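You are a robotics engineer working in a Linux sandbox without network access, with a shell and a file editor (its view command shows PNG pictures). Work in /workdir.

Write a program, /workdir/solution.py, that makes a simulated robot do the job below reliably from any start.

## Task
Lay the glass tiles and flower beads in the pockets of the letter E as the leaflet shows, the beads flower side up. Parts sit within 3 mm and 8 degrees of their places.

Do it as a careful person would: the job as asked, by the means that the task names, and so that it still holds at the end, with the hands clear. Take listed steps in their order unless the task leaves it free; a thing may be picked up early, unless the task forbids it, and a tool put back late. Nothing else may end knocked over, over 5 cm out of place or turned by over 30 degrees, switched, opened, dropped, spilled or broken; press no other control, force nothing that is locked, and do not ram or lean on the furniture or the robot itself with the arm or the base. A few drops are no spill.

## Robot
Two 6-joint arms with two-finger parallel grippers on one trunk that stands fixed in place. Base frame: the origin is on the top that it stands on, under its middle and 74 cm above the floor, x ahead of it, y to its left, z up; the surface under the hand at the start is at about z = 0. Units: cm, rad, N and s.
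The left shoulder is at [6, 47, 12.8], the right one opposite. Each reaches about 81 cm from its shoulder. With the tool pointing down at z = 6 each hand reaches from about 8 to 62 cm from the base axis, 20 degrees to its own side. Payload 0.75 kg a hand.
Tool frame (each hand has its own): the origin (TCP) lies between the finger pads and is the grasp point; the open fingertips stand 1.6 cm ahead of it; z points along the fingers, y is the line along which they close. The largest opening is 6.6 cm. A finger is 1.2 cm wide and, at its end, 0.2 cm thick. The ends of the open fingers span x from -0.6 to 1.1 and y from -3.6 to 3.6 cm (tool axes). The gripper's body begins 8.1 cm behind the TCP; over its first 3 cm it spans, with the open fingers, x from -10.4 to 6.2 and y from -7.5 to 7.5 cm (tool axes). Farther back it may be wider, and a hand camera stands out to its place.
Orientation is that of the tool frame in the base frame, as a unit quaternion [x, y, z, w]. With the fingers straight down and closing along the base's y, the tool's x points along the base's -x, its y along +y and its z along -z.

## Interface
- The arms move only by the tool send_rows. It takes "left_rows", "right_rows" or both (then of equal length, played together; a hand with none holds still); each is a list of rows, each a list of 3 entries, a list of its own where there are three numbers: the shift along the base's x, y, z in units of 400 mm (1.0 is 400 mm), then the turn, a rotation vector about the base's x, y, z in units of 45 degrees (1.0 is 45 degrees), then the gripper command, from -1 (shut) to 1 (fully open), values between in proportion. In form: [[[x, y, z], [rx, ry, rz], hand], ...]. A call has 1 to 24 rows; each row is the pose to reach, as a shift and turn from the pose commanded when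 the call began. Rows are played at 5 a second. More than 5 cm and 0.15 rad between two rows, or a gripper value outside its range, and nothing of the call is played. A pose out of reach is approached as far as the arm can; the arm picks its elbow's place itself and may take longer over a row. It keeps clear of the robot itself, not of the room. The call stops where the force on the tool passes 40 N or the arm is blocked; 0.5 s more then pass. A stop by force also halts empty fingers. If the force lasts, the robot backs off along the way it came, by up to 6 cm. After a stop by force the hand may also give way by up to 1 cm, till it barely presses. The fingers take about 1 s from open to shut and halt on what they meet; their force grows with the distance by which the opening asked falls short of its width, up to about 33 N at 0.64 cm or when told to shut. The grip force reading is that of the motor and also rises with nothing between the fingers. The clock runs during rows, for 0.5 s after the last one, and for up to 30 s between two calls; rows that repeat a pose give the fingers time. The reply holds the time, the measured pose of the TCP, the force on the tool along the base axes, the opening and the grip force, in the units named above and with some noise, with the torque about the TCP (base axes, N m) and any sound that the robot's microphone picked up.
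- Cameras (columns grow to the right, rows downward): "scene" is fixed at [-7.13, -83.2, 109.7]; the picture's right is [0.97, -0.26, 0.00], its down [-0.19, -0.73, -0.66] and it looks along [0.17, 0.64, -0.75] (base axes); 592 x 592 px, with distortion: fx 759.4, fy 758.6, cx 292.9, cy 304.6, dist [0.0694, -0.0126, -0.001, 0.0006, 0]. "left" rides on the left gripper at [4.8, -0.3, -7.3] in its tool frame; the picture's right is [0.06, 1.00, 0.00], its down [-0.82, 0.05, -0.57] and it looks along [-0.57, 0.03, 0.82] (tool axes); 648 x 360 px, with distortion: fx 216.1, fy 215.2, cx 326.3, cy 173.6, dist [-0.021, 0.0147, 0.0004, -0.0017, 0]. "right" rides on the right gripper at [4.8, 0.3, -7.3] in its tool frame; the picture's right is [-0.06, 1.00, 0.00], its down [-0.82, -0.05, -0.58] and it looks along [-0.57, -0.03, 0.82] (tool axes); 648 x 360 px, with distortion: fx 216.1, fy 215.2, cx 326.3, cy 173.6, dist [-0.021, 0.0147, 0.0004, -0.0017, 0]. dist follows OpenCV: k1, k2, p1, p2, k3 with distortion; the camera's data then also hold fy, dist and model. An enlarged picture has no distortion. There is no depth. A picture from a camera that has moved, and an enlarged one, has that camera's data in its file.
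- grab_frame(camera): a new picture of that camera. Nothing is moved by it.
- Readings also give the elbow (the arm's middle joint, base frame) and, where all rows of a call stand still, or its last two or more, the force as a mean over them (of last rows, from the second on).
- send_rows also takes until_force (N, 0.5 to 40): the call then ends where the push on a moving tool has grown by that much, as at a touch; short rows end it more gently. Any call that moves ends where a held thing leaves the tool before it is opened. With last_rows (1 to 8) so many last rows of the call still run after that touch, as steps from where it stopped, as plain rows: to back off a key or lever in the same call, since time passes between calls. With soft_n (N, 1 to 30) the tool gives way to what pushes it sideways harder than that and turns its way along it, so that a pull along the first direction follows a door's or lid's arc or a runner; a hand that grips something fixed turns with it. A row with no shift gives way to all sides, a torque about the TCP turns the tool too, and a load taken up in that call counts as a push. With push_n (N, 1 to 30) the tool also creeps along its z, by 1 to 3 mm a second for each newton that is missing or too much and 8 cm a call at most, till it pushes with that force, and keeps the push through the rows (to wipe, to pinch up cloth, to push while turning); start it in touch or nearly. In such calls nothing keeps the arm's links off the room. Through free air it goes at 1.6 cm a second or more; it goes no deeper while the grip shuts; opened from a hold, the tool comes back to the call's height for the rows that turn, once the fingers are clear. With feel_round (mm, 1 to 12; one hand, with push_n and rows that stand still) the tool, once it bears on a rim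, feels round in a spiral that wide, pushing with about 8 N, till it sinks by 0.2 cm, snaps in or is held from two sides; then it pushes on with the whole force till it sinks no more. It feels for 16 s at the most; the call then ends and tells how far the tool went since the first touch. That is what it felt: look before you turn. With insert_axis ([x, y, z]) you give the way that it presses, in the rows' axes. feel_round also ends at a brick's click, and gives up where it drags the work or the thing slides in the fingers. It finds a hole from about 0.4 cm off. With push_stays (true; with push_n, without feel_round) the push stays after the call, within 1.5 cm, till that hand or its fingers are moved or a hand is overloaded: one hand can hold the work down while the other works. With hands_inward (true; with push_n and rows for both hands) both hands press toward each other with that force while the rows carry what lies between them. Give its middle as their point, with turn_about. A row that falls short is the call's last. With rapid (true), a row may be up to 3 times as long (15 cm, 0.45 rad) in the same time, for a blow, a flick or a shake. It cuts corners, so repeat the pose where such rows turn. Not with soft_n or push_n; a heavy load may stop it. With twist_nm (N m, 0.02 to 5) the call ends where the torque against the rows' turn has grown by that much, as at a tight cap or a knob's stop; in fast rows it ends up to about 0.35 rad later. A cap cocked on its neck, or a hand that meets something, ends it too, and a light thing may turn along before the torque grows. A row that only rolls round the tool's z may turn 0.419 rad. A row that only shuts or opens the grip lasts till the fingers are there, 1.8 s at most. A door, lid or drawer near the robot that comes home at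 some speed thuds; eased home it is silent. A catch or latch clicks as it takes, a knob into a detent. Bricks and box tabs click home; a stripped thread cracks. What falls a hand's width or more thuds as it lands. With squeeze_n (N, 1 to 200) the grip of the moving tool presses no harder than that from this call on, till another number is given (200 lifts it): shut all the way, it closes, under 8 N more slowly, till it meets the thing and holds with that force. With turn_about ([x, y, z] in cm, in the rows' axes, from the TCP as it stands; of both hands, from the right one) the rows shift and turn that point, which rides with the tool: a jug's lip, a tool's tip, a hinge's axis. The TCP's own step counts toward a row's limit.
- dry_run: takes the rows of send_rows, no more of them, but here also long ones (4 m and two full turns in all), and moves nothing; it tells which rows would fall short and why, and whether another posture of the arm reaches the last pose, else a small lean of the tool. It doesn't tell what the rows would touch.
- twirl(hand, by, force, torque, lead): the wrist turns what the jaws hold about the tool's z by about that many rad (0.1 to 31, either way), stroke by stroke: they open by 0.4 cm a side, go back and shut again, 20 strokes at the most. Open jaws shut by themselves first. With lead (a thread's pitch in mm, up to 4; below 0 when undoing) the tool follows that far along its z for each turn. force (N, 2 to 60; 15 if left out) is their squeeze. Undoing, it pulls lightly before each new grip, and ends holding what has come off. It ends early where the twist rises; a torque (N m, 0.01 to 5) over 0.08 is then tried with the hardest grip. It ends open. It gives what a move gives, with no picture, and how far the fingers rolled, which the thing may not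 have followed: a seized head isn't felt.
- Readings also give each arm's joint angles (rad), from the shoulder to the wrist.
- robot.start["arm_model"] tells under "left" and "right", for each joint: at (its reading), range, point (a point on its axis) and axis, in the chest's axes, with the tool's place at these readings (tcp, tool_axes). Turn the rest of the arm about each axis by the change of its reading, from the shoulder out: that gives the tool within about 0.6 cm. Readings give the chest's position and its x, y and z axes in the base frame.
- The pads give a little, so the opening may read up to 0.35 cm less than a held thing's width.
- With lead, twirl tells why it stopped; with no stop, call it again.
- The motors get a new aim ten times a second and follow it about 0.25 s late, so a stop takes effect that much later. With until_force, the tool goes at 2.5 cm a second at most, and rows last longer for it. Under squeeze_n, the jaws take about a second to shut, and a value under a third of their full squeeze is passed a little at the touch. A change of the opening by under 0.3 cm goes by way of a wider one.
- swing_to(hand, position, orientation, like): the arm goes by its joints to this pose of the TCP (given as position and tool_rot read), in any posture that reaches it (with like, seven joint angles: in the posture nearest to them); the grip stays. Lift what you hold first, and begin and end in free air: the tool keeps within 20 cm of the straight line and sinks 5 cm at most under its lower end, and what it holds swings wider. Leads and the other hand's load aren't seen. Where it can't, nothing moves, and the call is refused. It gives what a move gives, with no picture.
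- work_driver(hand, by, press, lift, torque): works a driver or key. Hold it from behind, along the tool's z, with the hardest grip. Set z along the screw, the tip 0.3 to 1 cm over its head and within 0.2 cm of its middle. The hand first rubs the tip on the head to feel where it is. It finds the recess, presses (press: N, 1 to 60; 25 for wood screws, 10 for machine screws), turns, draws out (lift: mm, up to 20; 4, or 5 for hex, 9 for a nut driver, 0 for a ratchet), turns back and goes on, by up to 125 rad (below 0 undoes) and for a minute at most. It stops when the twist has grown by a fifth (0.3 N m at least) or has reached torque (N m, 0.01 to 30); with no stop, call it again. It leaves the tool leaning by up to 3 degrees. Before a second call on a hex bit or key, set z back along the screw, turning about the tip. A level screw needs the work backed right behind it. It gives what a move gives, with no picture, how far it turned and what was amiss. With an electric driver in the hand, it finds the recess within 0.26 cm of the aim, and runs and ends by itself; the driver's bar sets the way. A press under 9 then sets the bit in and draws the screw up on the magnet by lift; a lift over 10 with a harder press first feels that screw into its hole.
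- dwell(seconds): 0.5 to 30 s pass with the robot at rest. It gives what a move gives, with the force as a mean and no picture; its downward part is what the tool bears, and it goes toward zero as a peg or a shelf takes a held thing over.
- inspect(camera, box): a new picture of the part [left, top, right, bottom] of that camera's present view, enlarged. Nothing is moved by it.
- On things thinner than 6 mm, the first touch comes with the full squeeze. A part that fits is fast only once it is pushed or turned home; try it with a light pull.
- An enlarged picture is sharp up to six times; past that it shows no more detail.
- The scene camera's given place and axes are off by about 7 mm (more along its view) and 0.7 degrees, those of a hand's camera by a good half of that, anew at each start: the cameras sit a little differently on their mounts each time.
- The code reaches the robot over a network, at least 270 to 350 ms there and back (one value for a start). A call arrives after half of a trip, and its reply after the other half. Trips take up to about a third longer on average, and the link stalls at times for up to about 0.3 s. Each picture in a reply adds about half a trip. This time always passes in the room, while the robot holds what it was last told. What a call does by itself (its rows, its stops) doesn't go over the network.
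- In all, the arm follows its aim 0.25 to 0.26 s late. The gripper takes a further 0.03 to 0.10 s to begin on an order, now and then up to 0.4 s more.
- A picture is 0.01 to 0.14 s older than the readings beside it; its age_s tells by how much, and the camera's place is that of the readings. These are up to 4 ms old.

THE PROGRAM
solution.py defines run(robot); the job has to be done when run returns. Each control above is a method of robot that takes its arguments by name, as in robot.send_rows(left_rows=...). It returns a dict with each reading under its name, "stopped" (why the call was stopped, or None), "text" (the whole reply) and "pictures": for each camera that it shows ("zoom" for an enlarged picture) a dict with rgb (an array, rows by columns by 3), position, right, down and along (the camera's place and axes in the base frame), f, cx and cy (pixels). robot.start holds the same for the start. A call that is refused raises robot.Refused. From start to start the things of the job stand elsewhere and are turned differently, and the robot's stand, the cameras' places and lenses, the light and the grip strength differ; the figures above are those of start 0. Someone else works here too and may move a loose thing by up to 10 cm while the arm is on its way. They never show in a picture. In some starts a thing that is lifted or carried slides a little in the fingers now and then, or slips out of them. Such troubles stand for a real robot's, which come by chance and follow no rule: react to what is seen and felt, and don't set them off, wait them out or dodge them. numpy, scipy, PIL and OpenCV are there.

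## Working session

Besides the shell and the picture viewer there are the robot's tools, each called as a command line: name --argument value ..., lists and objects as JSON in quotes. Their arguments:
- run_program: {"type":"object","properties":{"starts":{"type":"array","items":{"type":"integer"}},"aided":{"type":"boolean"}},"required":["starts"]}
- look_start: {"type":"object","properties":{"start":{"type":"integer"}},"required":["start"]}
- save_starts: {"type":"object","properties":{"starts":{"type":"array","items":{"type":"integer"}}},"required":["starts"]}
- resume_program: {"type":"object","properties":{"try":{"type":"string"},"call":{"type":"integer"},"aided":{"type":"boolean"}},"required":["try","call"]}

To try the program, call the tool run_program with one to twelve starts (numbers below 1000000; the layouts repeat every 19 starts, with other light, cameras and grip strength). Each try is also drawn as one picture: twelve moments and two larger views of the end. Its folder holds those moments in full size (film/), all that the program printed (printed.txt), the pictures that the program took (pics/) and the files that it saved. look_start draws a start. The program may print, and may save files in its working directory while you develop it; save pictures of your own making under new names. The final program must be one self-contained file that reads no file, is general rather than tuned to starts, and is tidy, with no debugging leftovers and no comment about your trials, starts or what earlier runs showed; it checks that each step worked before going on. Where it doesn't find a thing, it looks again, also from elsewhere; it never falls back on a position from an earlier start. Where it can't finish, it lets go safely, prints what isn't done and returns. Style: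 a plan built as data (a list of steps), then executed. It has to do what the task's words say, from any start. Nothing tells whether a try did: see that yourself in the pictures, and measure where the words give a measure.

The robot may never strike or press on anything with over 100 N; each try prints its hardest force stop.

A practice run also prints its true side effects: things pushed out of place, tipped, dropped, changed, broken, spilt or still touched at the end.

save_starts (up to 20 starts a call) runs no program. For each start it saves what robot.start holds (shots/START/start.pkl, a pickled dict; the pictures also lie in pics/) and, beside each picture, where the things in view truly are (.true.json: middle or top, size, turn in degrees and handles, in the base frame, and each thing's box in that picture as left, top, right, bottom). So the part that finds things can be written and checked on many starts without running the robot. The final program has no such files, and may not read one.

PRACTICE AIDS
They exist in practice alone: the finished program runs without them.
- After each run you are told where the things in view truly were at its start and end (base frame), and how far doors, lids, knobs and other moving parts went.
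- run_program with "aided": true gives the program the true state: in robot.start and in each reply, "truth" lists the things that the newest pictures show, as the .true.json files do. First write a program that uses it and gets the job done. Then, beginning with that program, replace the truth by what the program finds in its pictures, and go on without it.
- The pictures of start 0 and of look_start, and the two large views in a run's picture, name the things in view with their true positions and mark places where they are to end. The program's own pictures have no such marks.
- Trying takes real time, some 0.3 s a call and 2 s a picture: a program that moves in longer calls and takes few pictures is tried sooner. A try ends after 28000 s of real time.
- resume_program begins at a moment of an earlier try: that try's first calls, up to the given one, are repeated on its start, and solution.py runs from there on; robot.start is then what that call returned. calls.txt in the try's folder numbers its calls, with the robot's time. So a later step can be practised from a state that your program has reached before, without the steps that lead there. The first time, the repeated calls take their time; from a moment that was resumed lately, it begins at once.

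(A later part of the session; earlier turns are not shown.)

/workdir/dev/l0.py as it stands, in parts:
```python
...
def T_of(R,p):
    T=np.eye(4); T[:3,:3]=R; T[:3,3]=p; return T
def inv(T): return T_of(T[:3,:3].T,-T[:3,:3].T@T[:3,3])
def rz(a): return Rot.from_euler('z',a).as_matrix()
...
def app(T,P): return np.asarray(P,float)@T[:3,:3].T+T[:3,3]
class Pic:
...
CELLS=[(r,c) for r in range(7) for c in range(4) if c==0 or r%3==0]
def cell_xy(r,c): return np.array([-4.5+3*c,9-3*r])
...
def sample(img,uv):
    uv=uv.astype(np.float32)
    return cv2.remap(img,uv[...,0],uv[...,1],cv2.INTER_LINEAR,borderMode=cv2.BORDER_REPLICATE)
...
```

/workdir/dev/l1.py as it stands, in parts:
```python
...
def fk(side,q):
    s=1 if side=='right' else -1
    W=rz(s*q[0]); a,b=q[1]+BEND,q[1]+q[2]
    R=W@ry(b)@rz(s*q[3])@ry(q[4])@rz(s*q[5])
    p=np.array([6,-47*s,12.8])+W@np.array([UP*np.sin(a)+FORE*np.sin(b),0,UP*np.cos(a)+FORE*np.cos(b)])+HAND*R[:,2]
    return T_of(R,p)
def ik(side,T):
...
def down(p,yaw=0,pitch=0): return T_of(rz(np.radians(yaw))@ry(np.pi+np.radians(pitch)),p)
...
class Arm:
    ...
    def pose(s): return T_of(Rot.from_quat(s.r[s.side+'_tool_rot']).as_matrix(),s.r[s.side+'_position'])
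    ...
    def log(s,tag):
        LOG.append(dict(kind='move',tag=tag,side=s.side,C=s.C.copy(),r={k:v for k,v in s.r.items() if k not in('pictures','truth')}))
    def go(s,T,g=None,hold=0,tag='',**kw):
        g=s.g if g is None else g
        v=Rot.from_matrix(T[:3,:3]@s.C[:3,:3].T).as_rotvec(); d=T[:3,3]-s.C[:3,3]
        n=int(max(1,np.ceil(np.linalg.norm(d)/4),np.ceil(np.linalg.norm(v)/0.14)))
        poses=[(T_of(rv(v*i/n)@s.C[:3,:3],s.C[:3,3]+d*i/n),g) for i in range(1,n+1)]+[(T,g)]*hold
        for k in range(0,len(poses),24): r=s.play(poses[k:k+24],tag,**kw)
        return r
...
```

View /workdir/pics/v.png

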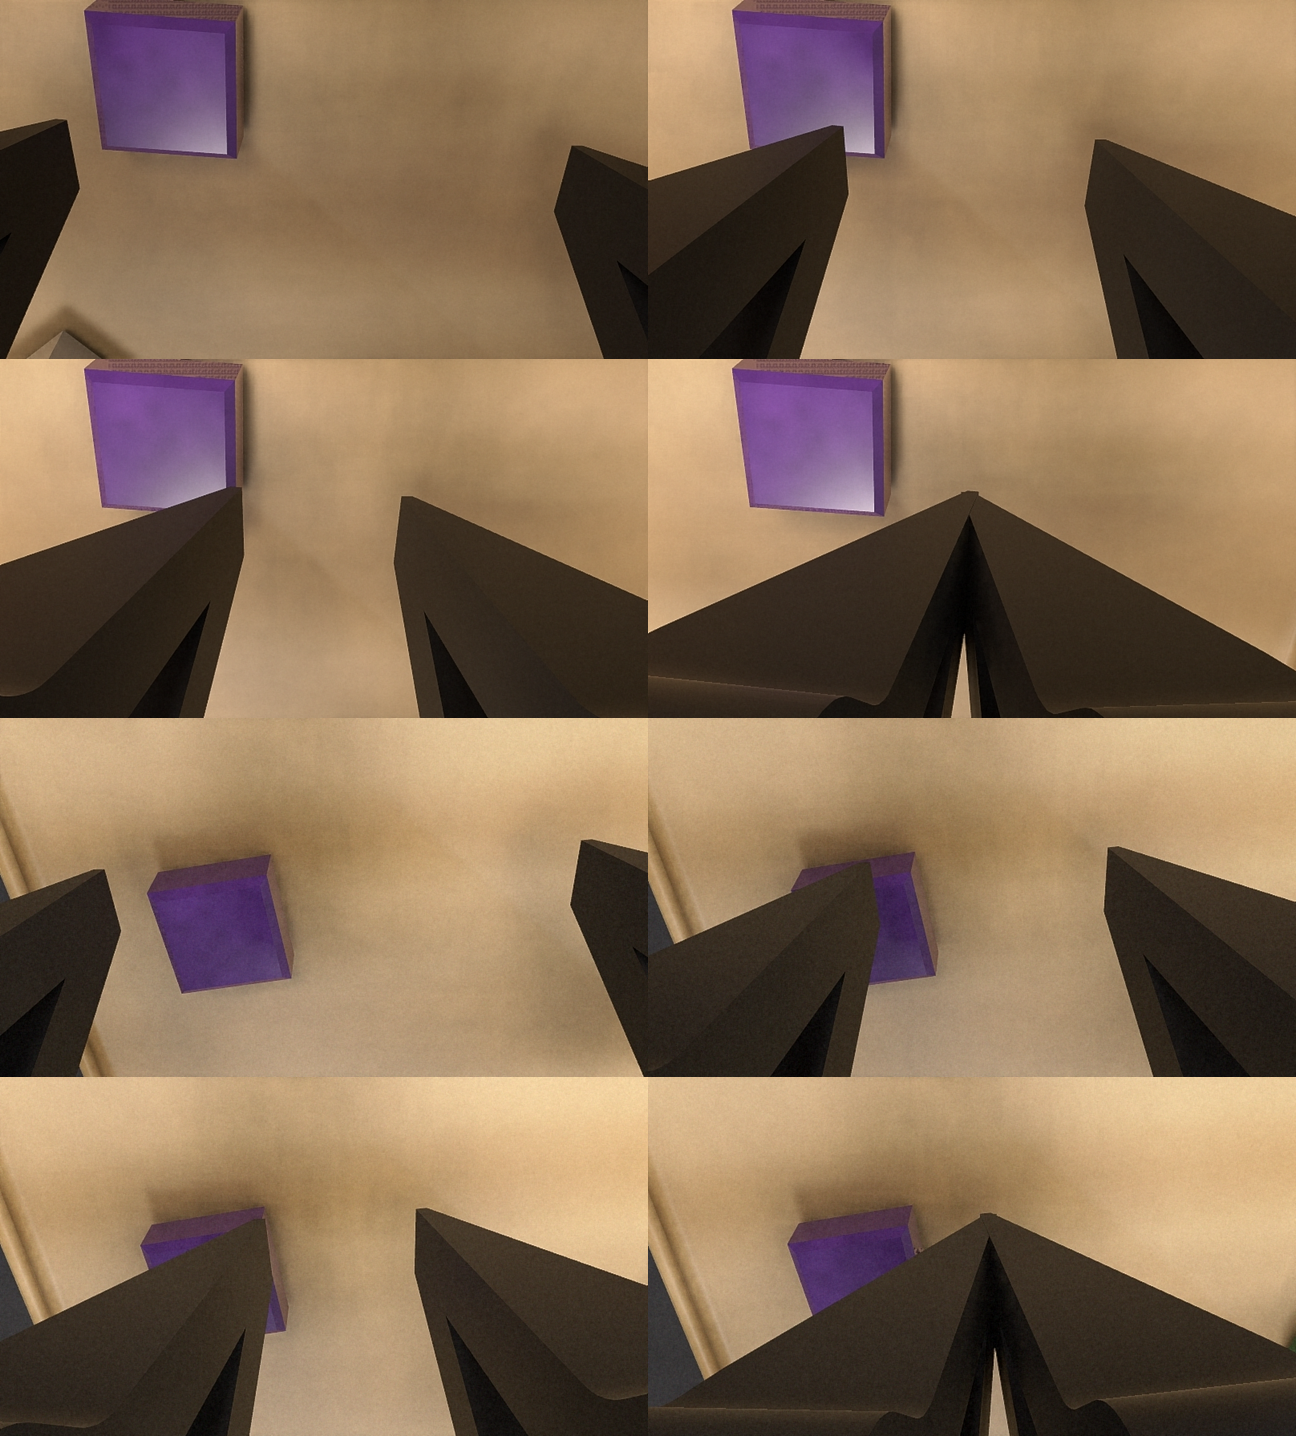

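```bash
cd /workdir; cat > a3.py <<'EOF'
exec(open('dev/l0.py').read()); exec(open('dev/l1.py').read())
np.set_printoptions(precision=1,suppress=True,linewidth=200)
for run in ('runs/005_start4',):
  LOG=pickle.load(open(run+'/log.pkl','rb'))
  for e in LOG:
    s=e['side']; r=e['r']
    if e['kind']=='move':
        if e['tag'] in('',) or s=='right': continue
        q=np.array(r[s+'_joint angles'])[[0,1,3,4,5,6]]
        tool=T_of(Rot.from_quat(r[s+'_tool_rot']).as_matrix(),r[s+'_position'])
        qc=ik(s,e['C']); qm=ik(s,tool)
        if e['tag']=='base': q0=qc; qq=q
        print('%6s'%e['tag'],'%4.0f'%((qc-q0)[0]*1000),'q',(q-qq)*1000,'qm-q',(qm-q)*1000,'fk-read',10*(fk(s,q)-tool)[:3,3],np.array(r[s+'_ft_force']),np.array(r[s+'_ft_torque'])*100)
print(LOG[1]['r']['text'])
EOF
python3 a3.py
```

```text
  base    0 q [0. 0. 0. 0. 0. 0.] qm-q [-1.9 -0.7  0.8  0.6 -0.4  0.8] fk-read [-0.7 -0.5 -0.1] [-4.   7.5 -0.6] [16. 12. -3.]
 dwell    0 q [-2.  0. -2.  0.  0.  0.] qm-q [0.  0.9 0.1 0.6 0.7 2.8] fk-read [ 0.2 -0.1  0.5] [-3.2  6.9 -0.1] [11. 17. -2.]
 dwell    0 q [-2.  2. -2.  0.  0.  2.] qm-q [ 0.9 -1.1  0.1 -1.2 -0.2 -0.2] fk-read [ 0.2  0.1 -0.6] [-2.7  6.2 -0.9] [15. 12.  0.]
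 dwell    0 q [-2.  2. -3.  0.  0.  2.] qm-q [ 0.7  0.  -1.  -1.2  0.7 -0.4] fk-read [ 0.1  0.1 -0.3] [-3.   6.3  0.3] [9. 8. 1.]
  step    8 q [ 7.  4. -3.  1.  0. 16.] qm-q [-1.  -0.2 -0.4 -0.3 -0.7  0.7] fk-read [-0.6 -0.  -0.2] [-1.4  6.5  0.1] [15.  5. -2.]
  step   16 q [15. 11. -7.  8.  0. 21.] qm-q [-0.1 -0.5 -0.7 -0.   0.4 -0.2] fk-read [-0.1  0.1 -0.5] [-3.2  7.6 -0.9] [-7. -8. -1.]
  step   24 q [ 24.  17. -16.  17.  11.  28.] qm-q [-0.4  0.6  1.2  0.2 -1.9  0.6] fk-read [-0.2 -0.   0.7] [-2.3  4.5 -0.6] [-4. -8.  0.]
  step   32 q [ 33.  28. -22.  21.  18.  44.] qm-q [-0.9 -0.4 -1.2  0.2 -0.  -1.3] fk-read [-0.5  0.1 -0.6] [-3.8  7.6 -1.8] [-16. -10.  -3.]
  step   24 q [ 29.  28. -26.  17.  19.  40.] qm-q [-0.3 -0.7  0.1  0.5  0.2  1.8] fk-read [-0.  -0.1 -0.3] [-2.   3.5 -1.1] [4. 8. 0.]
  step   16 q [ 17.  28. -21.  12.   5.  32.] qm-q [ 0.4  0.3 -0.4 -0.2  1.9 -1.1] fk-read [ 0.3 -0.2  0. ] [ 3.  -7.3  1.3] [17. 15.  0.]
  step    8 q [ 10.  28. -12.   7.  -3.  23.] qm-q [ 0.   0.3 -1.6 -1.7  1.4  1.2] fk-read [-0.3 -0.1 -0.4] [ 3.5 -8.4  0.6] [18. 14.  1.]
  step    0 q [ 5. 26. -5. -5. -9. 11.] qm-q [-0.4 -0.1  2.2 -0.7 -2.   1.1] fk-read [-0.2 -0.3  0.6] [  5.4 -10.9  -0.1] [16. 15. -2.]
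  step   -8 q [ -7.  19.   0. -12. -12.   4.] qm-q [ 0.6  1.9 -1.6 -1.1  1.2 -0. ] fk-read [0.1 0.1 0.5] [  6.3 -10.7   0.6] [22. 12.  2.]
  step  -16 q [-14.  19.   0. -19. -14.  -2.] qm-q [-0.4  0.5 -0.4  0.5  0.5  0.7] fk-read [-0.1 -0.1  0.1] [ 4.3 -6.8 -1.3] [7. 9. 1.]
  step  -24 q [-23.   2.  21. -26. -37. -17.] qm-q [-0.  -1.5  2.4 -0.2 -1.5  0.4] fk-read [ 0.1 -0.2 -0.1] [  5.8 -11.    1. ] [16. 13.  0.]
  step  -32 q [-28.   2.  21. -35. -35. -19.] qm-q [ 0.  -0.5 -0.1 -2.9 -1.6  1. ] fk-read [-0.7  0.  -0.3] [ 1.2 -1.6 -2.9] [-21.  -3.   2.]
  step  -24 q [-25.   0.  19. -30. -35. -19.] qm-q [-0.3 -0.3  2.6 -0.7 -1.   0.7] fk-read [-0.  -0.5  0.6] [ 0.4 -2.2 -2.1] [-4. -7. -4.]
  step  -16 q [-16.   0.  11. -23. -21. -12.] qm-q [ 0.4 -0.5  0.4 -2.4 -1.6  0.4] fk-read [-0.3  0.1 -0.2] [-2.5  4.4 -2.2] [-18. -14.   2.]
  step   -8 q [ -9.   0.   7. -18. -19.   2.] qm-q [ 0.8  1.1 -1.2 -0.2 -0.1  0.8] fk-read [0.2 0.4 0.2] [-2.8  6.4 -2.2] [-13. -14.  -2.]
  step    0 q [ 0.  2. -3. -9. -7.  7.] qm-q [-1.  -0.9 -0.1  0.7 -0.4 -0.3] fk-read [-0.4 -0.1 -0.5] [-3.3  9.  -1.1] [-17. -13.  -6.]
dither    0 q [ 0. 11. -5. -7. -7. 12.] qm-q [-0.3 -1.1 -1.4 -0.4  1.4  1.3] fk-read [-0.3 -0.  -1. ] [-2.8  3.4 -1.3] [-14. -13.   2.]
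dither    0 q [ 0.  9. -3. -4. -7.  7.] qm-q [-0.6 -0.9  2.   1.  -2.3 -0.5] fk-read [-0.1 -0.   0.2] [-0.5  0.7 -0.3] [-8.  5. -4.]
dither    0 q [  0.   9.  -2.  -5. -12.   5.] qm-q [ 0.5 -0.4  1.9 -1.5 -0.5  1.1] fk-read [ 0.1 -0.3  0.3] [ 2.8 -4.9  1.2] [13. 11.  2.]
dither    0 q [ -4.   9.   0.  -2. -10.   4.] qm-q [-0.3 -1.   1.6 -1.  -1.8  0.8] fk-read [-0.3 -0.2 -0. ] [-2.   4.2 -1.3] [-25.  -5.  -4.]
dither    0 q [ 0.  9. -5. -4. -5.  5.] qm-q [-1.4 -1.1  2.8  1.  -2.8  0.7] fk-read [-0.5 -0.3  0.2] [-1.8  1.1 -0.5] [-6.  2. -2.]
dither    0 q [ 1. 12. -9. -2. -5.  7.] qm-q [-0.3 -0.1  0.7 -1.  -0.8  0.8] fk-read [-0.3 -0.2  0.2] [-0.1 -0.5 -0.1] [ 1. -2.  0.]
  grip -203 q [-206. -586. 1096.   -4. -511. -197.] qm-q [ 0.1  0.8 -0.5 -2.2 -0.2  0.6] fk-read [-0.4 -0.1  0.1] [ 3.6 -4.5 -0.9] [14.  6. -1.]
  grip -203 q [-206. -588. 1096.   -4. -511. -197.] qm-q [-0.6  1.3  1.  -0.7 -1.8  1. ] fk-read [-0.2 -0.3  0.7] [ 2.  -2.3 -2.5] [-3. -8.  0.]
  grip -203 q [-206. -588. 1098.   -4. -511. -197.] qm-q [-0.8  0.7 -1.  -0.7 -1.2  0.8] fk-read [-0.6  0.2 -0. ] [ 1.8 -3.4 -1.1] [7. 0. 0.]
  grip -203 q [-206. -590. 1098.   -4. -511. -197.] qm-q [-0.8  2.5 -1.1 -0.7 -0.8  0.8] fk-read [-0.5  0.1  0.5] [ 2.  -2.3 -1.1] [14.  6. -6.]
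clock: 4.1
left_position: [29.75, 0.44, 10.03]
left_tool_rot: [0.004, 1.0, 0.003, -0.003]
left_ft_force: [-4.0, 7.5, -0.6]
left_mean force: [-4.12, 7.05, -0.75]
left_ft_torque: [0.16, 0.12, -0.03]
left_grip_width: 6.59
left_grasp_force: 0.2
left_joint angles: [1.1, 0.637, 0.0, 1.047, 0.002, 1.466, 1.089]
left_elbow: [16.29, 26.8, 33.39]
right_position: [20.32, -35.0, 25.38]
right_tool_rot: [0.002, 1.0, 0.003, 0.003]
right_ft_force: [3.6, 3.0, 1.9]
right_mean force: [2.91, 2.82, 2.4]
right_ft_torque: [0.11, -0.11, 0.0]
right_grip_width: 6.59
right_grasp_force: 0.1
right_joint angles: [0.695, -0.571, 0.0, 2.005, 0.002, 1.7, 0.698]
right_elbow: [-2.59, -54.19, 41.32]
left joints allow a turn about the tool's z of: [4.014, -1.92]
chest position: [-0.0, -0.0, 12.81]
chest axes: [[1.0, 0.0, 0.0], [0.0, 1.0, 0.0], [0.0, 0.0, 1.0]]
```

```bash
cd /workdir; cat > a4.py <<'EOF'
exec(open('dev/l0.py').read()); exec(open('dev/l1.py').read())
np.set_printoptions(precision=3,suppress=True,linewidth=200)
def line(img,a,b,rng=5):
    a,b=np.array(a,float),np.array(b,float)
    for it in range(3):
        t=(b-a)/np.linalg.norm(b-a); n=np.array([t[1],-t[0]])
        P=a+np.linspace(.15,.85,20)[:,None]*(b-a); s=np.arange(-rng,rng+.1,.25)
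        pr=sample(img,P[:,None]+s[None,:,None]*n); g=np.abs(np.gradient(pr,axis=1)); g=np.maximum(g-0.4*g.max(1,keepdims=True),0)
        d=(g*s).sum(1)/g.sum(1); k=np.polyfit(np.linspace(.15,.85,20),d,1)
        a,b=a+n*k[1],b+n*(k[0]+k[1]); rng=3
    return np.cross([*a,1],[*b,1])
def X(l,m): p=np.cross(l,m); return p[:2]/p[2]
for run in ('runs/005_start4','runs/005_start23'):
  LOG=pickle.load(open(run+'/log.pkl','rb'))
  pics=[e for e in LOG if e['kind']=='pic']
  for side in ('left','right'):
    obs=[]
    for e in [e for e in pics if e['side']==side][:3]:
        pic=Pic(e['pic']); w=e['r'][side+'_grip_width']
        tool=T_of(Rot.from_quat(e['r'][side+'_tool_rot']).as_matrix(),e['r'][side+'_position'])
        Xc=inv(tool)@pic.T
        g=cv2.GaussianBlur(pic.rgb[...,0].astype(np.float32),(0,0),.7)
        m=(g<68).astype(np.uint8); m=cv2.morphologyEx(m,cv2.MORPH_OPEN,np.ones((3,3)))
        cs,_=cv2.findContours(m,cv2.RETR_EXTERNAL,cv2.CHAIN_APPROX_NONE)
        for c in cs:
            if cv2.contourArea(c)>5000 and w in(6.59,3.3): print(run[-2:],side,w,cv2.approxPolyDP(c,1.5,True)[:,0].tolist())
    print(Xc, pic.f,pic.c)
EOF
python3 a4.py
```

```text
t4 left 6.59 [[572, 146], [554, 212], [604, 358], [647, 358], [647, 167], [582, 146]]
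t4 left 6.59 [[65, 120], [53, 120], [0, 132], [0, 358], [5, 358], [78, 190]]
t4 left 3.3 [[448, 140], [437, 206], [470, 358], [647, 358], [647, 217], [460, 141]]
t4 left 3.3 [[194, 127], [182, 126], [22, 176], [0, 181], [0, 358], [150, 358], [199, 194]]
[[ 0.06  -0.817 -0.574  4.794]
 [ 0.998  0.049  0.034 -0.306]
 [ 0.    -0.575  0.818 -7.262]
 [ 0.     0.     0.     1.   ]] 692.0 [330.4 270.8]
t4 right 6.59 [[103, 152], [92, 153], [13, 182], [8, 180], [0, 162], [0, 358], [81, 358], [78, 345], [119, 215]]
t4 right 6.59 [[582, 123], [571, 187], [644, 358], [647, 358], [647, 154], [641, 151], [639, 147], [626, 144], [620, 139], [616, 139]]
t4 right 3.3 [[255, 168], [252, 167], [250, 170], [249, 168], [233, 166], [231, 169], [228, 169], [229, 164], [223, 158], [222, 146], [219, 142], [216, 142], [157, 169], [145, 172], [134, 180], [26, 227], [0, 168], [0, 358], [201, 358], [224, 245], [233, 236], [233, 232], [235, 233], [235, 241], [238, 242], [241, 233], [248, 235], [248, 232], [251, 231], [250, 228], [254, 224], [268, 221], [261, 184]]
t4 right 3.3 [[460, 131], [457, 196], [506, 358], [647, 358], [647, 185], [557, 157], [552, 159], [551, 155], [539, 154], [532, 149], [528, 149], [530, 152], [526, 154], [520, 151], [519, 145], [510, 142], [506, 145], [505, 141], [497, 139], [497, 147], [490, 149], [489, 152], [487, 150], [488, 145], [494, 145], [490, 140], [486, 140], [485, 143], [479, 143], [466, 133]]
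[[-0.061 -0.818 -0.572  4.725]
 [ 0.998 -0.05  -0.035  0.354]
 [ 0.    -0.573  0.819 -7.289]
 [ 0.     0.     0.     1.   ]] 692.0 [330.4 270.8]
23 left 6.59 [[530, 141], [515, 203], [561, 358], [647, 358], [647, 179], [645, 179], [643, 184], [639, 184], [640, 179], [637, 179], [636, 182], [630, 178], [625, 180], [625, 184], [631, 186], [637, 184], [636, 188], [623, 190], [622, 193], [618, 193], [616, 190], [621, 189], [622, 186], [616, 186], [611, 192], [533, 141]]
23 left 6.59 [[44, 113], [0, 131], [0, 302], [56, 180]]
23 left 3.3 [[435, 163], [434, 175], [438, 176], [436, 183], [430, 189], [432, 192], [438, 192], [435, 196], [441, 197], [431, 200], [432, 206], [436, 206], [431, 211], [433, 219], [438, 221], [432, 224], [432, 226], [436, 225], [437, 228], [432, 228], [431, 232], [436, 234], [436, 237], [433, 238], [433, 248], [447, 313], [446, 319], [450, 325], [457, 358], [647, 358], [647, 338], [617, 340], [600, 332], [605, 330], [608, 332], [647, 332], [647, 234], [635, 231], [634, 234], [630, 233], [629, 230], [622, 231], [620, 235], [622, 239], [614, 238], [614, 240], [618, 241], [618, 244], [610, 243], [609, 240], [606, 240], [604, 243], [608, 242], [609, 244], [604, 246], [599, 242], [597, 245], [601, 247], [598, 250], [594, 245], [591, 245], [590, 249], [589, 246], [583, 246], [584, 253], [582, 256], [581, 251], [574, 247], [570, 247], [568, 254], [561, 252], [563, 247], [556, 248], [555, 252], [559, 255], [555, 258], [549, 255], [543, 258], [540, 251], [543, 250], [544, 253], [549, 252], [549, 249], [544, 251], [543, 246], [541, 246], [540, 251], [535, 250], [533, 255], [531, 254], [532, 251], [526, 249], [520, 251], [448, 174]]
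23 left 3.3 [[168, 120], [165, 120], [0, 236], [0, 358], [118, 358], [173, 185]]
[[ 0.06  -0.817 -0.574  4.765]
 [ 0.998  0.049  0.035 -0.305]
 [-0.    -0.575  0.818 -7.261]
 [ 0.     0.     0.     1.   ]] 692.0 [330.4 270.8]
23 right 6.59 [[50, 133], [0, 155], [0, 358], [56, 358], [31, 300], [33, 288], [68, 198], [67, 187]]
23 right 6.59 [[538, 106], [530, 171], [602, 358], [647, 358], [647, 158]]
23 right 3.3 [[169, 129], [159, 133], [0, 241], [0, 358], [138, 358], [181, 192]]
23 right 3.3 [[426, 126], [426, 136], [429, 139], [425, 140], [425, 143], [430, 146], [428, 147], [427, 155], [430, 157], [431, 162], [429, 163], [431, 172], [428, 177], [429, 189], [431, 190], [428, 193], [427, 200], [429, 207], [424, 212], [427, 221], [426, 225], [430, 231], [430, 241], [434, 241], [436, 244], [433, 246], [433, 251], [439, 250], [439, 253], [434, 253], [434, 255], [438, 259], [436, 265], [438, 272], [441, 274], [445, 300], [449, 304], [449, 313], [460, 322], [462, 329], [472, 330], [480, 358], [647, 358], [647, 271], [619, 281], [605, 281], [597, 278], [589, 271], [601, 267], [617, 266], [619, 263], [632, 263], [635, 260], [642, 261], [644, 259], [647, 261], [647, 253], [645, 254], [642, 251], [633, 252], [634, 256], [632, 257], [627, 253], [618, 253], [616, 248], [612, 248], [610, 251], [607, 249], [601, 251], [599, 248], [596, 249], [592, 246], [589, 250], [577, 252], [574, 256], [570, 255], [433, 130]]
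[[-0.059 -0.816 -0.574  4.801]
 [ 0.998 -0.049 -0.034  0.315]
 [-0.    -0.575  0.818 -7.289]
 [ 0.     0.     0.     1.   ]] 692.0 [330.4 270.8]
```

```bash
cd /workdir; cat > dev/e3.py <<'EOF'
def run(robot):
    np.set_printoptions(precision=0,suppress=True,linewidth=200)
    L=Arm(robot,'left'); Rr=Arm(robot,'right')
    Rr.go(down([28,-47,25]))
    A=L; T=down([30,0,10]); A.go(T,hold=2); q0=ik(A.side,T); qq=A.q()
    def show(tag): print(tag,(A.q()-qq)*1000,(A.pose()-T)[:3,3]*100)
    for k in range(10):
        A.go(T_of(T[:3,:3],T[:3,3]+np.array([.45,.22,0])*(k%2)),hold=1); show('trans')
    for k in range(10):
        A.go(T_of(rz(0.015*(k%2))@T[:3,:3],T[:3,3]),hold=1); show('rot')
    for k in range(10):
        A.go(fk('left',q0+(k%2)*np.array([.01,0,0,0,0,0])),hold=1); show('waist')
    for k in range(10):
        A.go(fk('left',q0+k*np.array([0,0.002,0,0,0,0])),hold=0); show('shoulder')
    for k in range(6):
        A.go(A.C,hold=1); show('zero')
    A.go(down([20,20,20]))
    for p,yaw,pitch in [([-4.8,7.2,2],0,0),([-4.8,7.2,2],-90,0),([-4.8,7.2,2],180,0),([-4.8,7.2,2],-135,0),([-4.8,7.2,2],-60,0),([6,1,2],0,0),([6,1,2],-90,0),([6,1,2],-150,0),([0,2,2],0,0),([0,2,12],0,0),([8.2,35.9,2],0,0),([8.2,35.9,2],-90,0),([8.2,35.9,2],-170,0),([8.2,35.9,2],45,0),([8.2,35.9,12],-80,0),([8.2,35.9,2],-80,-15),([8.2,35.9,2],-80,15)]:
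        G=down(p,yaw,pitch)
        r=robot.dry_run(left_rows=[[list((G[:3,3]-A.C[:3,3])/40),list(Rot.from_matrix(G[:3,:3]@A.C[:3,:3].T).as_rotvec()/(np.pi/4)),1]])
        print(p,yaw,pitch,r['text'],[k for k in r])
    robot.inspect(camera='scene',box=[0,0,592,592])
EOF
cat dev/l0.py dev/l1.py dev/e3.py > solution.py
```

```text
(no output)
```

run_program --starts '[0]'

```text
start 0: the program ran to its end; ended at 69 s after 67 calls; force stops 0; side effects: none; picture: runs/006_start0/film.png
truly, at the start (base frame, cm): pocketed ee letter middle [34.9, 6.2, 1.3], turned 92.0 degrees; glass tile middle [49.9, 27.9, 0.6], turned -94.0 degrees; glass tile middle [7.4, 11.8, 0.6], turned 34.0 degrees; glass tile middle [5.3, 30.1, 0.6], turned -34.0 degrees; flower bead middle [40.0, 40.0, 0.6], turned 62.0 degrees; glass tile middle [11.7, 19.4, 0.6], turned -35.0 degrees; glass tile middle [18.7, 10.9, 0.6], turned 106.0 degrees; flower bead middle [41.6, 24.4, 0.6], turned 133.0 degrees; glass tile middle [43.0, -7.3, 0.6], turned -26.0 degrees; glass tile middle [6.0, -14.5, 0.6], turned -180.0 degrees; flower bead middle [9.1, -25.4, 0.6], turned -110.0 degrees; glass tile middle [41.3, -25.3, 0.6], turned 72.0 degrees; glass tile middle [32.6, -34.5, 0.6], turned 47.0 degrees; glass tile middle [43.9, -12.6, 0.6], turned -72.0 degrees; glass tile middle [17.6, 2.8, 0.6], turned 50.0 degrees; glass tile middle [35.8, -23.3, 1.0], turned -179.0 degrees
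truly, at the end (base frame, cm): pocketed ee letter middle [34.9, 6.2, 1.3], turned 92.0 degrees; glass tile middle [49.9, 27.9, 0.6], turned -94.0 degrees; glass tile middle [7.4, 11.8, 0.6], turned 34.0 degrees; glass tile middle [5.3, 30.1, 0.6], turned -34.0 degrees; flower bead middle [40.0, 40.0, 0.6], turned 62.0 degrees; glass tile middle [11.7, 19.4, 0.6], turned -35.0 degrees; glass tile middle [18.7, 10.9, 0.6], turned 106.0 degrees; flower bead middle [41.6, 24.4, 0.6], turned 133.0 degrees; glass tile middle [43.0, -7.3, 0.6], turned -26.0 degrees; glass tile middle [6.0, -14.5, 0.6], turned -180.0 degrees; glass tile middle [41.3, -25.3, 0.6], turned 72.0 degrees; glass tile middle [32.6, -34.5, 0.6], turned 47.0 degrees; glass tile middle [43.9, -12.6, 0.6], turned -72.0 degrees; glass tile middle [17.6, 2.8, 0.6], turned 50.0 degrees; glass tile middle [35.8, -23.3, 1.0], turned -179.0 degrees; flower bead middle [23.7, 18.4, 1.0], turned -177.0 degrees
1, 2] -90 0 left hand would fall short: row 1 (row 1: the arm would meet the robot's body; short by 4.6 cm and 0.244 rad; no clear posture reaches the last pose from here) ['stopped', 'text', 'left hand would fall short', 'pictures']
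[6, 1, 2] -150 0 left hand would fall short: row 1 (row 1: the arm would meet the robot's body; short by 2.7 cm and 0.227 rad; no clear posture reaches the last pose from here) ['stopped', 'text', 'left hand would fall short', 'pictures']
[0, 2, 2] 0 0 left hand would fall short: row 1 (row 1: the arm would meet the robot's body; short by 7.7 cm and 0.0 rad; no clear posture reaches the last pose from here) ['stopped', 'text', 'left hand would fall short', 'pictures']
[0, 2, 12] 0 0 left hand would fall short: row 1 (row 1: the arm would meet the robot's body; short by 3.1 cm and 0.0 rad; no clear posture reaches the last pose from here) ['stopped', 'text', 'left hand would fall short', 'pictures']
[8.2, 35.9, 2] 0 0 left hand would fall short: row 1 (row 1: the arm would meet the robot's body; short by 6.3 cm and 0.0 rad; no clear posture reaches the last pose from here) ['stopped', 'text', 'left hand would fall short', 'pictures']
[8.2, 35.9, 2] -90 0 left hand would fall short: row 1 (row 1: the arm would meet the robot's body; short by 2.9 cm and 0.175 rad; no clear posture reaches the last pose from here) ['stopped', 'text', 'left hand would fall short', 'pictures']
[8.2, 35.9, 2] -170 0 left hand would fall short: row 1 (row 1: the arm would meet the robot's body; short by 5.9 cm and 0.663 rad; no clear posture reaches the last pose from here) ['stopped', 'text', 'left hand would fall short', 'pictures']
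[8.2, 35.9, 2] 45 0 left hand would fall short: row 1 (row 1: the arm would meet the robot's body; short by 6.2 cm and 0.192 rad; no clear posture reaches the last pose from here) ['stopped', 'text', 'left hand would fall short', 'pictures']
[8.2, 35.9, 12] -80 0 every row is in reach ['stopped', 'text', 'every row is in reach', 'pictures']
[8.2, 35.9, 2] -80 -15 left hand would fall short: row 1 (row 1: the arm would meet the robot's body; short by 3.9 cm and 0.209 rad; no clear posture reaches the last pose from here) ['stopped', 'text', 'left hand would fall short', 'pictures']
[8.2, 35.9, 2] -80 15 left hand would fall short: row 1 (row 1: the arm would meet the robot's body; short by 1.1 cm and 0.052 rad; no clear posture reaches the last pose from here) ['stopped', 'text', 'left hand would fall short', 'pictures']
```

```bash
cd /workdir; head -48 runs/006_start0/printed.txt
```

```text
trans [ 0.  0.  1.  0. -1.  0.] [-1. 26. 53.]
trans [-3.  2.  1.  0. -1. -4.] [15. 34. 46.]
trans [-2.  2.  1.  0. -1. -2.] [ 3. 30. 43.]
trans [-3.  2.  7.  0. -3. -4.] [11. 39. 28.]
trans [-2.  2.  7.  0. -3. -2.] [-2. 34. 25.]
trans [-3.  3.  7.  0. -3. -4.] [ 8. 39. 23.]
trans [ 0.  3.  8.  0. -5.  0.] [-5. 35. 18.]
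trans [-3.  3.  8.  0. -5. -4.] [ 9. 42. 15.]
trans [ 0.  3. 10.  0. -5.  0.] [-7. 34. 14.]
trans [-5.  3. 10.  0. -7. -5.] [15. 45. 11.]
rot [ 0.  3. 10.  0. -7.  0.] [-4. 36. 11.]
rot [  0.   3.  15.  -4. -12.  16.] [ 0. 40. -7.]
rot [  0.   3.  14.   0. -10.   2.] [-8. 36. -5.]
rot [  0.   3.  17.   0. -15.  10.] [ -7.  31. -11.]
rot [  2.   3.  17.  -4. -12.   9.] [ -5.  37. -13.]
rot [  2.   3.  17.  -4. -12.  17.] [ -5.  36. -13.]
rot [  2.   3.  17.  -4. -12.   5.] [ -5.  36. -13.]
rot [  2.   3.  17.  -4. -12.  14.] [ -6.  35. -14.]
rot [  2.   3.  17.  -4. -12.  12.] [ -6.  35. -14.]
rot [  2.   3.  17.  -4. -12.  12.] [ -6.  34. -14.]
waist [ 2.  3. 14.  0. -8.  5.] [-17.  36.  -5.]
waist [  9.   5.  15.   0. -12.   5.] [-50.  13.  -8.]
waist [  5.   5.  15.   0. -12.   0.] [-32.  25. -11.]
waist [  9.   5.  15.   0. -12.   3.] [-51.  15. -10.]
waist [  5.   5.  15.   0. -12.   0.] [-33.  22. -10.]
waist [  9.   5.  15.   0. -12.   3.] [-50.  13. -14.]
waist [  5.   5.  17.   0. -14.   2.] [-34.  21. -17.]
waist [ 11.   3.  19.   0. -15.   2.] [-53.  15. -17.]
waist [  5.   3.  19.   0. -15.   2.] [-28.  26. -20.]
waist [  9.   3.  19.   0. -15.   2.] [-46.  15. -19.]
shoulder [  5.   3.  19.   0. -15.   0.] [-31.  24. -19.]
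shoulder [  5.   3.  19.   0. -15.   2.] [-28.  26. -20.]
shoulder [ 5.  3. 17.  0. -7.  0.] [-32.  38. -13.]
shoulder [ 5.  5. 15.  0. -5.  0.] [-31.  38. -12.]
shoulder [ 5.  5. 15.  0. -7.  0.] [-30.  36. -14.]
shoulder [  5.   5.  15.   0. -10.   0.] [-29.  31. -16.]
shoulder [  4.   7.  15.   0. -12.   0.] [-26.  30. -22.]
shoulder [  4.   7.  22.   0. -17.   0.] [-28.  29. -40.]
shoulder [  4.   7.  28.   0. -24.   0.] [-28.  33. -58.]
shoulder [  4.  10.  28.  -4. -15.   0.] [-30.  50. -81.]
zero [  4.  12.  26.  -4. -15.   0.] [-28.  47. -81.]
zero [  4.  12.  24.  -4. -15.   0.] [-27.  46. -81.]
zero [  4.  12.  24.  -4. -15.   0.] [-26.  45. -81.]
zero [  4.  14.  24.  -4. -15.   0.] [-26.  45. -81.]
zero [  4.  14.  22.  -4. -15.   0.] [-24.  44. -80.]
zero [  4.  14.  22.  -4. -15.   0.] [-24.  44. -81.]
[-4.8, 7.2, 2] 0 0 left hand would fall short: row 1 (row 1: the arm would meet the robot's body; short by 4.9 cm and 0.0 rad; no clear posture reaches the last pose from here; it does with the tool turned by [-0.524, 0.0, 0.0] rad about the base axes) ['stopped', 'text', 'left hand would fall short', 'pictures']
[-4.8, 7.2, 2] -90 0 left hand would fall short: row 1 (row 1: the arm would meet the robot's body; short by 5.8 cm and 0.279 rad; no clear posture reaches the last pose from here; it does with the tool turned by [0.192, -0.192, 0.0] rad about the base axes) ['stopped', 'text', 'left hand would fall short', 'pictures']
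```

```bash
cd /workdir; cat > a4.py <<'EOF'
exec(open('dev/l0.py').read()); exec(open('dev/l1.py').read())
np.set_printoptions(precision=3,suppress=True,linewidth=200)
def line(img,a,b,rng=4):
    a,b=np.array(a,float),np.array(b,float)
    for it in range(3):
        t=(b-a)/np.linalg.norm(b-a); n=np.array([t[1],-t[0]])
        P=a+np.linspace(.15,.85,20)[:,None]*(b-a); s=np.arange(-rng,rng+.1,.25)
        pr=sample(img,P[:,None]+s[None,:,None]*n); g=np.abs(np.gradient(pr,axis=1)); g=np.maximum(g-0.4*g.max(1,keepdims=True),0)
        d=(g*s).sum(1)/g.sum(1); k=np.polyfit(np.linspace(.15,.85,20),d,1)
        a,b=a+n*k[1],b+n*(k[0]+k[1]); rng=3
    return np.cross([*a,1],[*b,1])
def X(l,m): p=np.cross(l,m); return p[:2]/p[2]
LOG=pickle.load(open('runs/005_start4/log.pkl','rb'))
pics=[e for e in LOG if e['kind']=='pic'][:3]
# outer end, A, B, C, inner end for the finger on the right of the picture
R=[[(647,167),(582,146),(572,146),(554,211),(604,358)],[(560,181),(458,141),(447,140),(437,206),(470,358)],[(520,186),(413,138),(402,137),(394,204),(421,358)]]
Lf=[[(0,132),(55,120),(66,120),(79,188),(5,358)],[(90,155),(183,126),(194,126),(200,194),(150,358)],None]
W=[6.59,3.3,2.1]
def corners(e,c):
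    pic=Pic(e['pic']); g=cv2.GaussianBlur(pic.rgb[...,2].astype(np.float32),(0,0),.7)
    ls=[line(g,c[i],c[i+1]) for i in range(4)]
    K=np.array([[pic.f,0,pic.c[0]],[0,pic.f,pic.c[1]],[0,0,1]])
    return [np.linalg.solve(K,[*X(ls[i],ls[i+1]),1]) for i in range(3)],[K.T@l for l in ls]
cr=[corners(e,c) for e,c in zip(pics,R)]; cl=[corners(e,c) for e,c in zip(pics[:2],Lf)]
e=pics[0]; pic=Pic(e['pic'])
tool=T_of(Rot.from_quat(e['r']['left_tool_rot']).as_matrix(),e['r']['left_position']); Xc=inv(tool)@pic.T; Rc=Xc[:3,:3]
def tri(obs):
    A=[];b=[]
    for ray,off in obs:
        d=Rc@ray; d/=np.linalg.norm(d); M=np.eye(3)-np.outer(d,d); A.append(M); b.append(-M@[0,off,0])
    p,res,*_=np.linalg.lstsq(np.vstack(A),np.hstack(b),rcond=None); return p,res
for k,n in enumerate('ABC'):
    print(n,'R',tri([(c[0][k],w/2) for c,w in zip(cr,W)]),'L',tri([(c[0][k],-w/2) for c,w in zip(cl,W)]))
for k in (0,3):
    for cc in (cr,cl):
        n=np.array([Rc@c[1][k]/np.linalg.norm(c[1][k]) for c in cc]); d=np.linalg.svd(n)[2][-1]; print(k,d/d[2])
EOF
python3 a4.py
cat > a5.py <<'EOF'
exec(open('dev/l0.py').read()); exec(open('dev/l1.py').read())
import json
for i in range(19):
    th=[t for c in ('scene','left','right') for t in json.load(open(f'shots/{i}/pics/000_{c}.true.json'))['things']]
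    e=[t for t in th if 'letter' in t['name']][0]; E=T_of(rz(np.radians(e['yaw'])),[*e['centre'][:2],2.6])
    out=[]
    for rc in CELLS:
        p=app(E,[*cell_xy(*rc),0]); s=''
        yaws=[0,90,180,270] if rc in((0,0),(6,0)) else [90,270] if rc[1]==0 else [0,180]
        for side in ('left','right'):
            best=99
            for y in yaws:
                for pitch in range(-45,46,5):
                    T=down(p,e['yaw']+y,pitch); T[:3,3]-=1.55*T[:3,2]
                    q=ik(side,T)
                    if q is not None and q[2]>0.196+0.36 and abs(q[5])<2.95 and abs(pitch)<abs(best): best=pitch
            s+=('%d'%abs(best) if best<99 else '-')+'/'
        out.append(s[:-1])
    print(i,e['centre'][:2],e['yaw'],' '.join(out))
EOF
python3 a5.py
```

```text
A R (array([-3.672,  0.231,  8.399]), array([0.])) L (array([-3.713, -0.037,  8.418]), array([0.]))
B R (array([-3.673,  0.084,  8.381]), array([0.])) L (array([-3.716,  0.109,  8.413]), array([0.]))
C R (array([-4.666,  0.094,  8.377]), array([0.])) L (array([-4.706,  0.13 ,  8.403]), array([0.]))
0 [-0.21  -0.431  1.   ]
0 [-0.191  0.458  1.   ]
3 [ 0.362 -0.107  1.   ]
3 [0.371 0.101 1.   ]
0 [34.9, 6.2] 92.0 0/0 0/0 0/0 0/10 0/0 0/0 0/0 0/5 0/15 0/20 0/0 0/10 5/15 0/25 0/30 0/40
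1 [30.4, -3.8] -86.0 0/5 5/0 10/0 20/0 0/0 0/0 0/0 0/0 0/0 10/0 0/0 0/0 0/0 0/0 0/0 0/0
2 [40.6, 0.4] -81.0 5/40 10/35 20/30 30/20 0/30 0/25 0/15 0/5 5/0 15/0 0/10 0/0 0/0 0/0 0/0 5/0
3 [37.6, 8.7] 91.0 0/0 0/5 0/10 0/20 0/0 0/5 0/10 0/15 0/25 0/30 0/20 0/25 5/25 0/35 0/45 0/-
4 [30.7, -1.6] -93.0 0/5 0/0 10/0 20/0 0/0 0/0 0/0 0/0 0/0 0/0 0/0 0/0 0/0 0/0 0/0 0/0
5 [26.8, -0.2] -88.0 0/5 0/0 0/0 5/0 0/0 0/0 0/0 0/0 0/0 0/0 0/0 0/0 0/0 0/0 0/0 0/0
6 [24.6, -10.4] -90.0 5/0 15/0 20/0 30/0 0/0 0/0 0/0 5/0 10/0 20/0 0/0 0/0 0/0 0/0 5/0 15/0
7 [36.6, 6.4] -91.0 0/40 0/35 0/25 10/15 0/- 0/- 0/- 0/15 0/10 0/0 0/- 0/40 0/10 0/5 0/0 0/0
8 [33.0, 11.3] -85.0 0/- 0/45 0/35 0/25 0/- 0/- 0/- 0/25 0/15 0/10 0/- 0/- 0/20 0/10 0/5 0/0
9 [26.6, -3.9] -87.0 0/0 0/0 5/0 15/0 0/0 0/0 0/0 0/0 0/0 5/0 0/0 0/0 0/0 0/0 0/0 0/0
10 [34.0, 11.2] 96.0 0/0 0/5 0/10 0/20 0/0 0/5 0/15 0/20 0/25 0/35 0/20 0/30 0/30 0/40 0/- 0/-
11 [30.0, 0.0] -90.0 0/10 0/5 5/0 10/0 0/10 0/0 0/0 0/0 0/0 0/0 0/0 0/0 0/0 0/0 0/0 0/0
12 [35.7, 0.7] -87.0 0/25 5/20 10/10 20/0 0/25 0/15 0/10 0/0 0/0 5/0 0/0 0/0 0/0 0/0 0/0 0/0
13 [25.0, 10.0] -90.0 0/30 0/20 0/15 0/5 0/- 0/- 0/- 0/10 0/5 0/0 0/- 0/- 0/15 0/5 0/0 0/0
14 [30.0, -10.0] -90.0 15/0 20/0 30/0 40/0 15/0 5/0 0/0 10/0 15/0 25/0 0/0 0/0 0/0 0/0 10/0 15/0
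15 [35.0, 0.0] -90.0 0/20 5/15 15/5 20/0 0/20 0/15 0/5 0/0 0/0 5/0 0/0 0/0 0/0 0/0 0/0 0/0
16 [24.1, -0.9] -87.0 0/0 0/0 0/0 5/0 0/0 0/0 0/0 0/0 0/0 0/0 0/0 0/0 0/0 0/0 0/0 0/0
17 [30.8, -1.6] 90.0 0/0 0/0 0/0 0/0 0/0 0/0 5/0 0/0 0/0 0/0 10/0 20/0 15/0 10/0 0/0 0/10
18 [38.2, 11.2] -90.0 0/- 0/- 0/45 0/35 0/- 0/- 0/- 0/30 0/25 0/15 0/- 0/- 0/25 0/20 0/10 0/0
```

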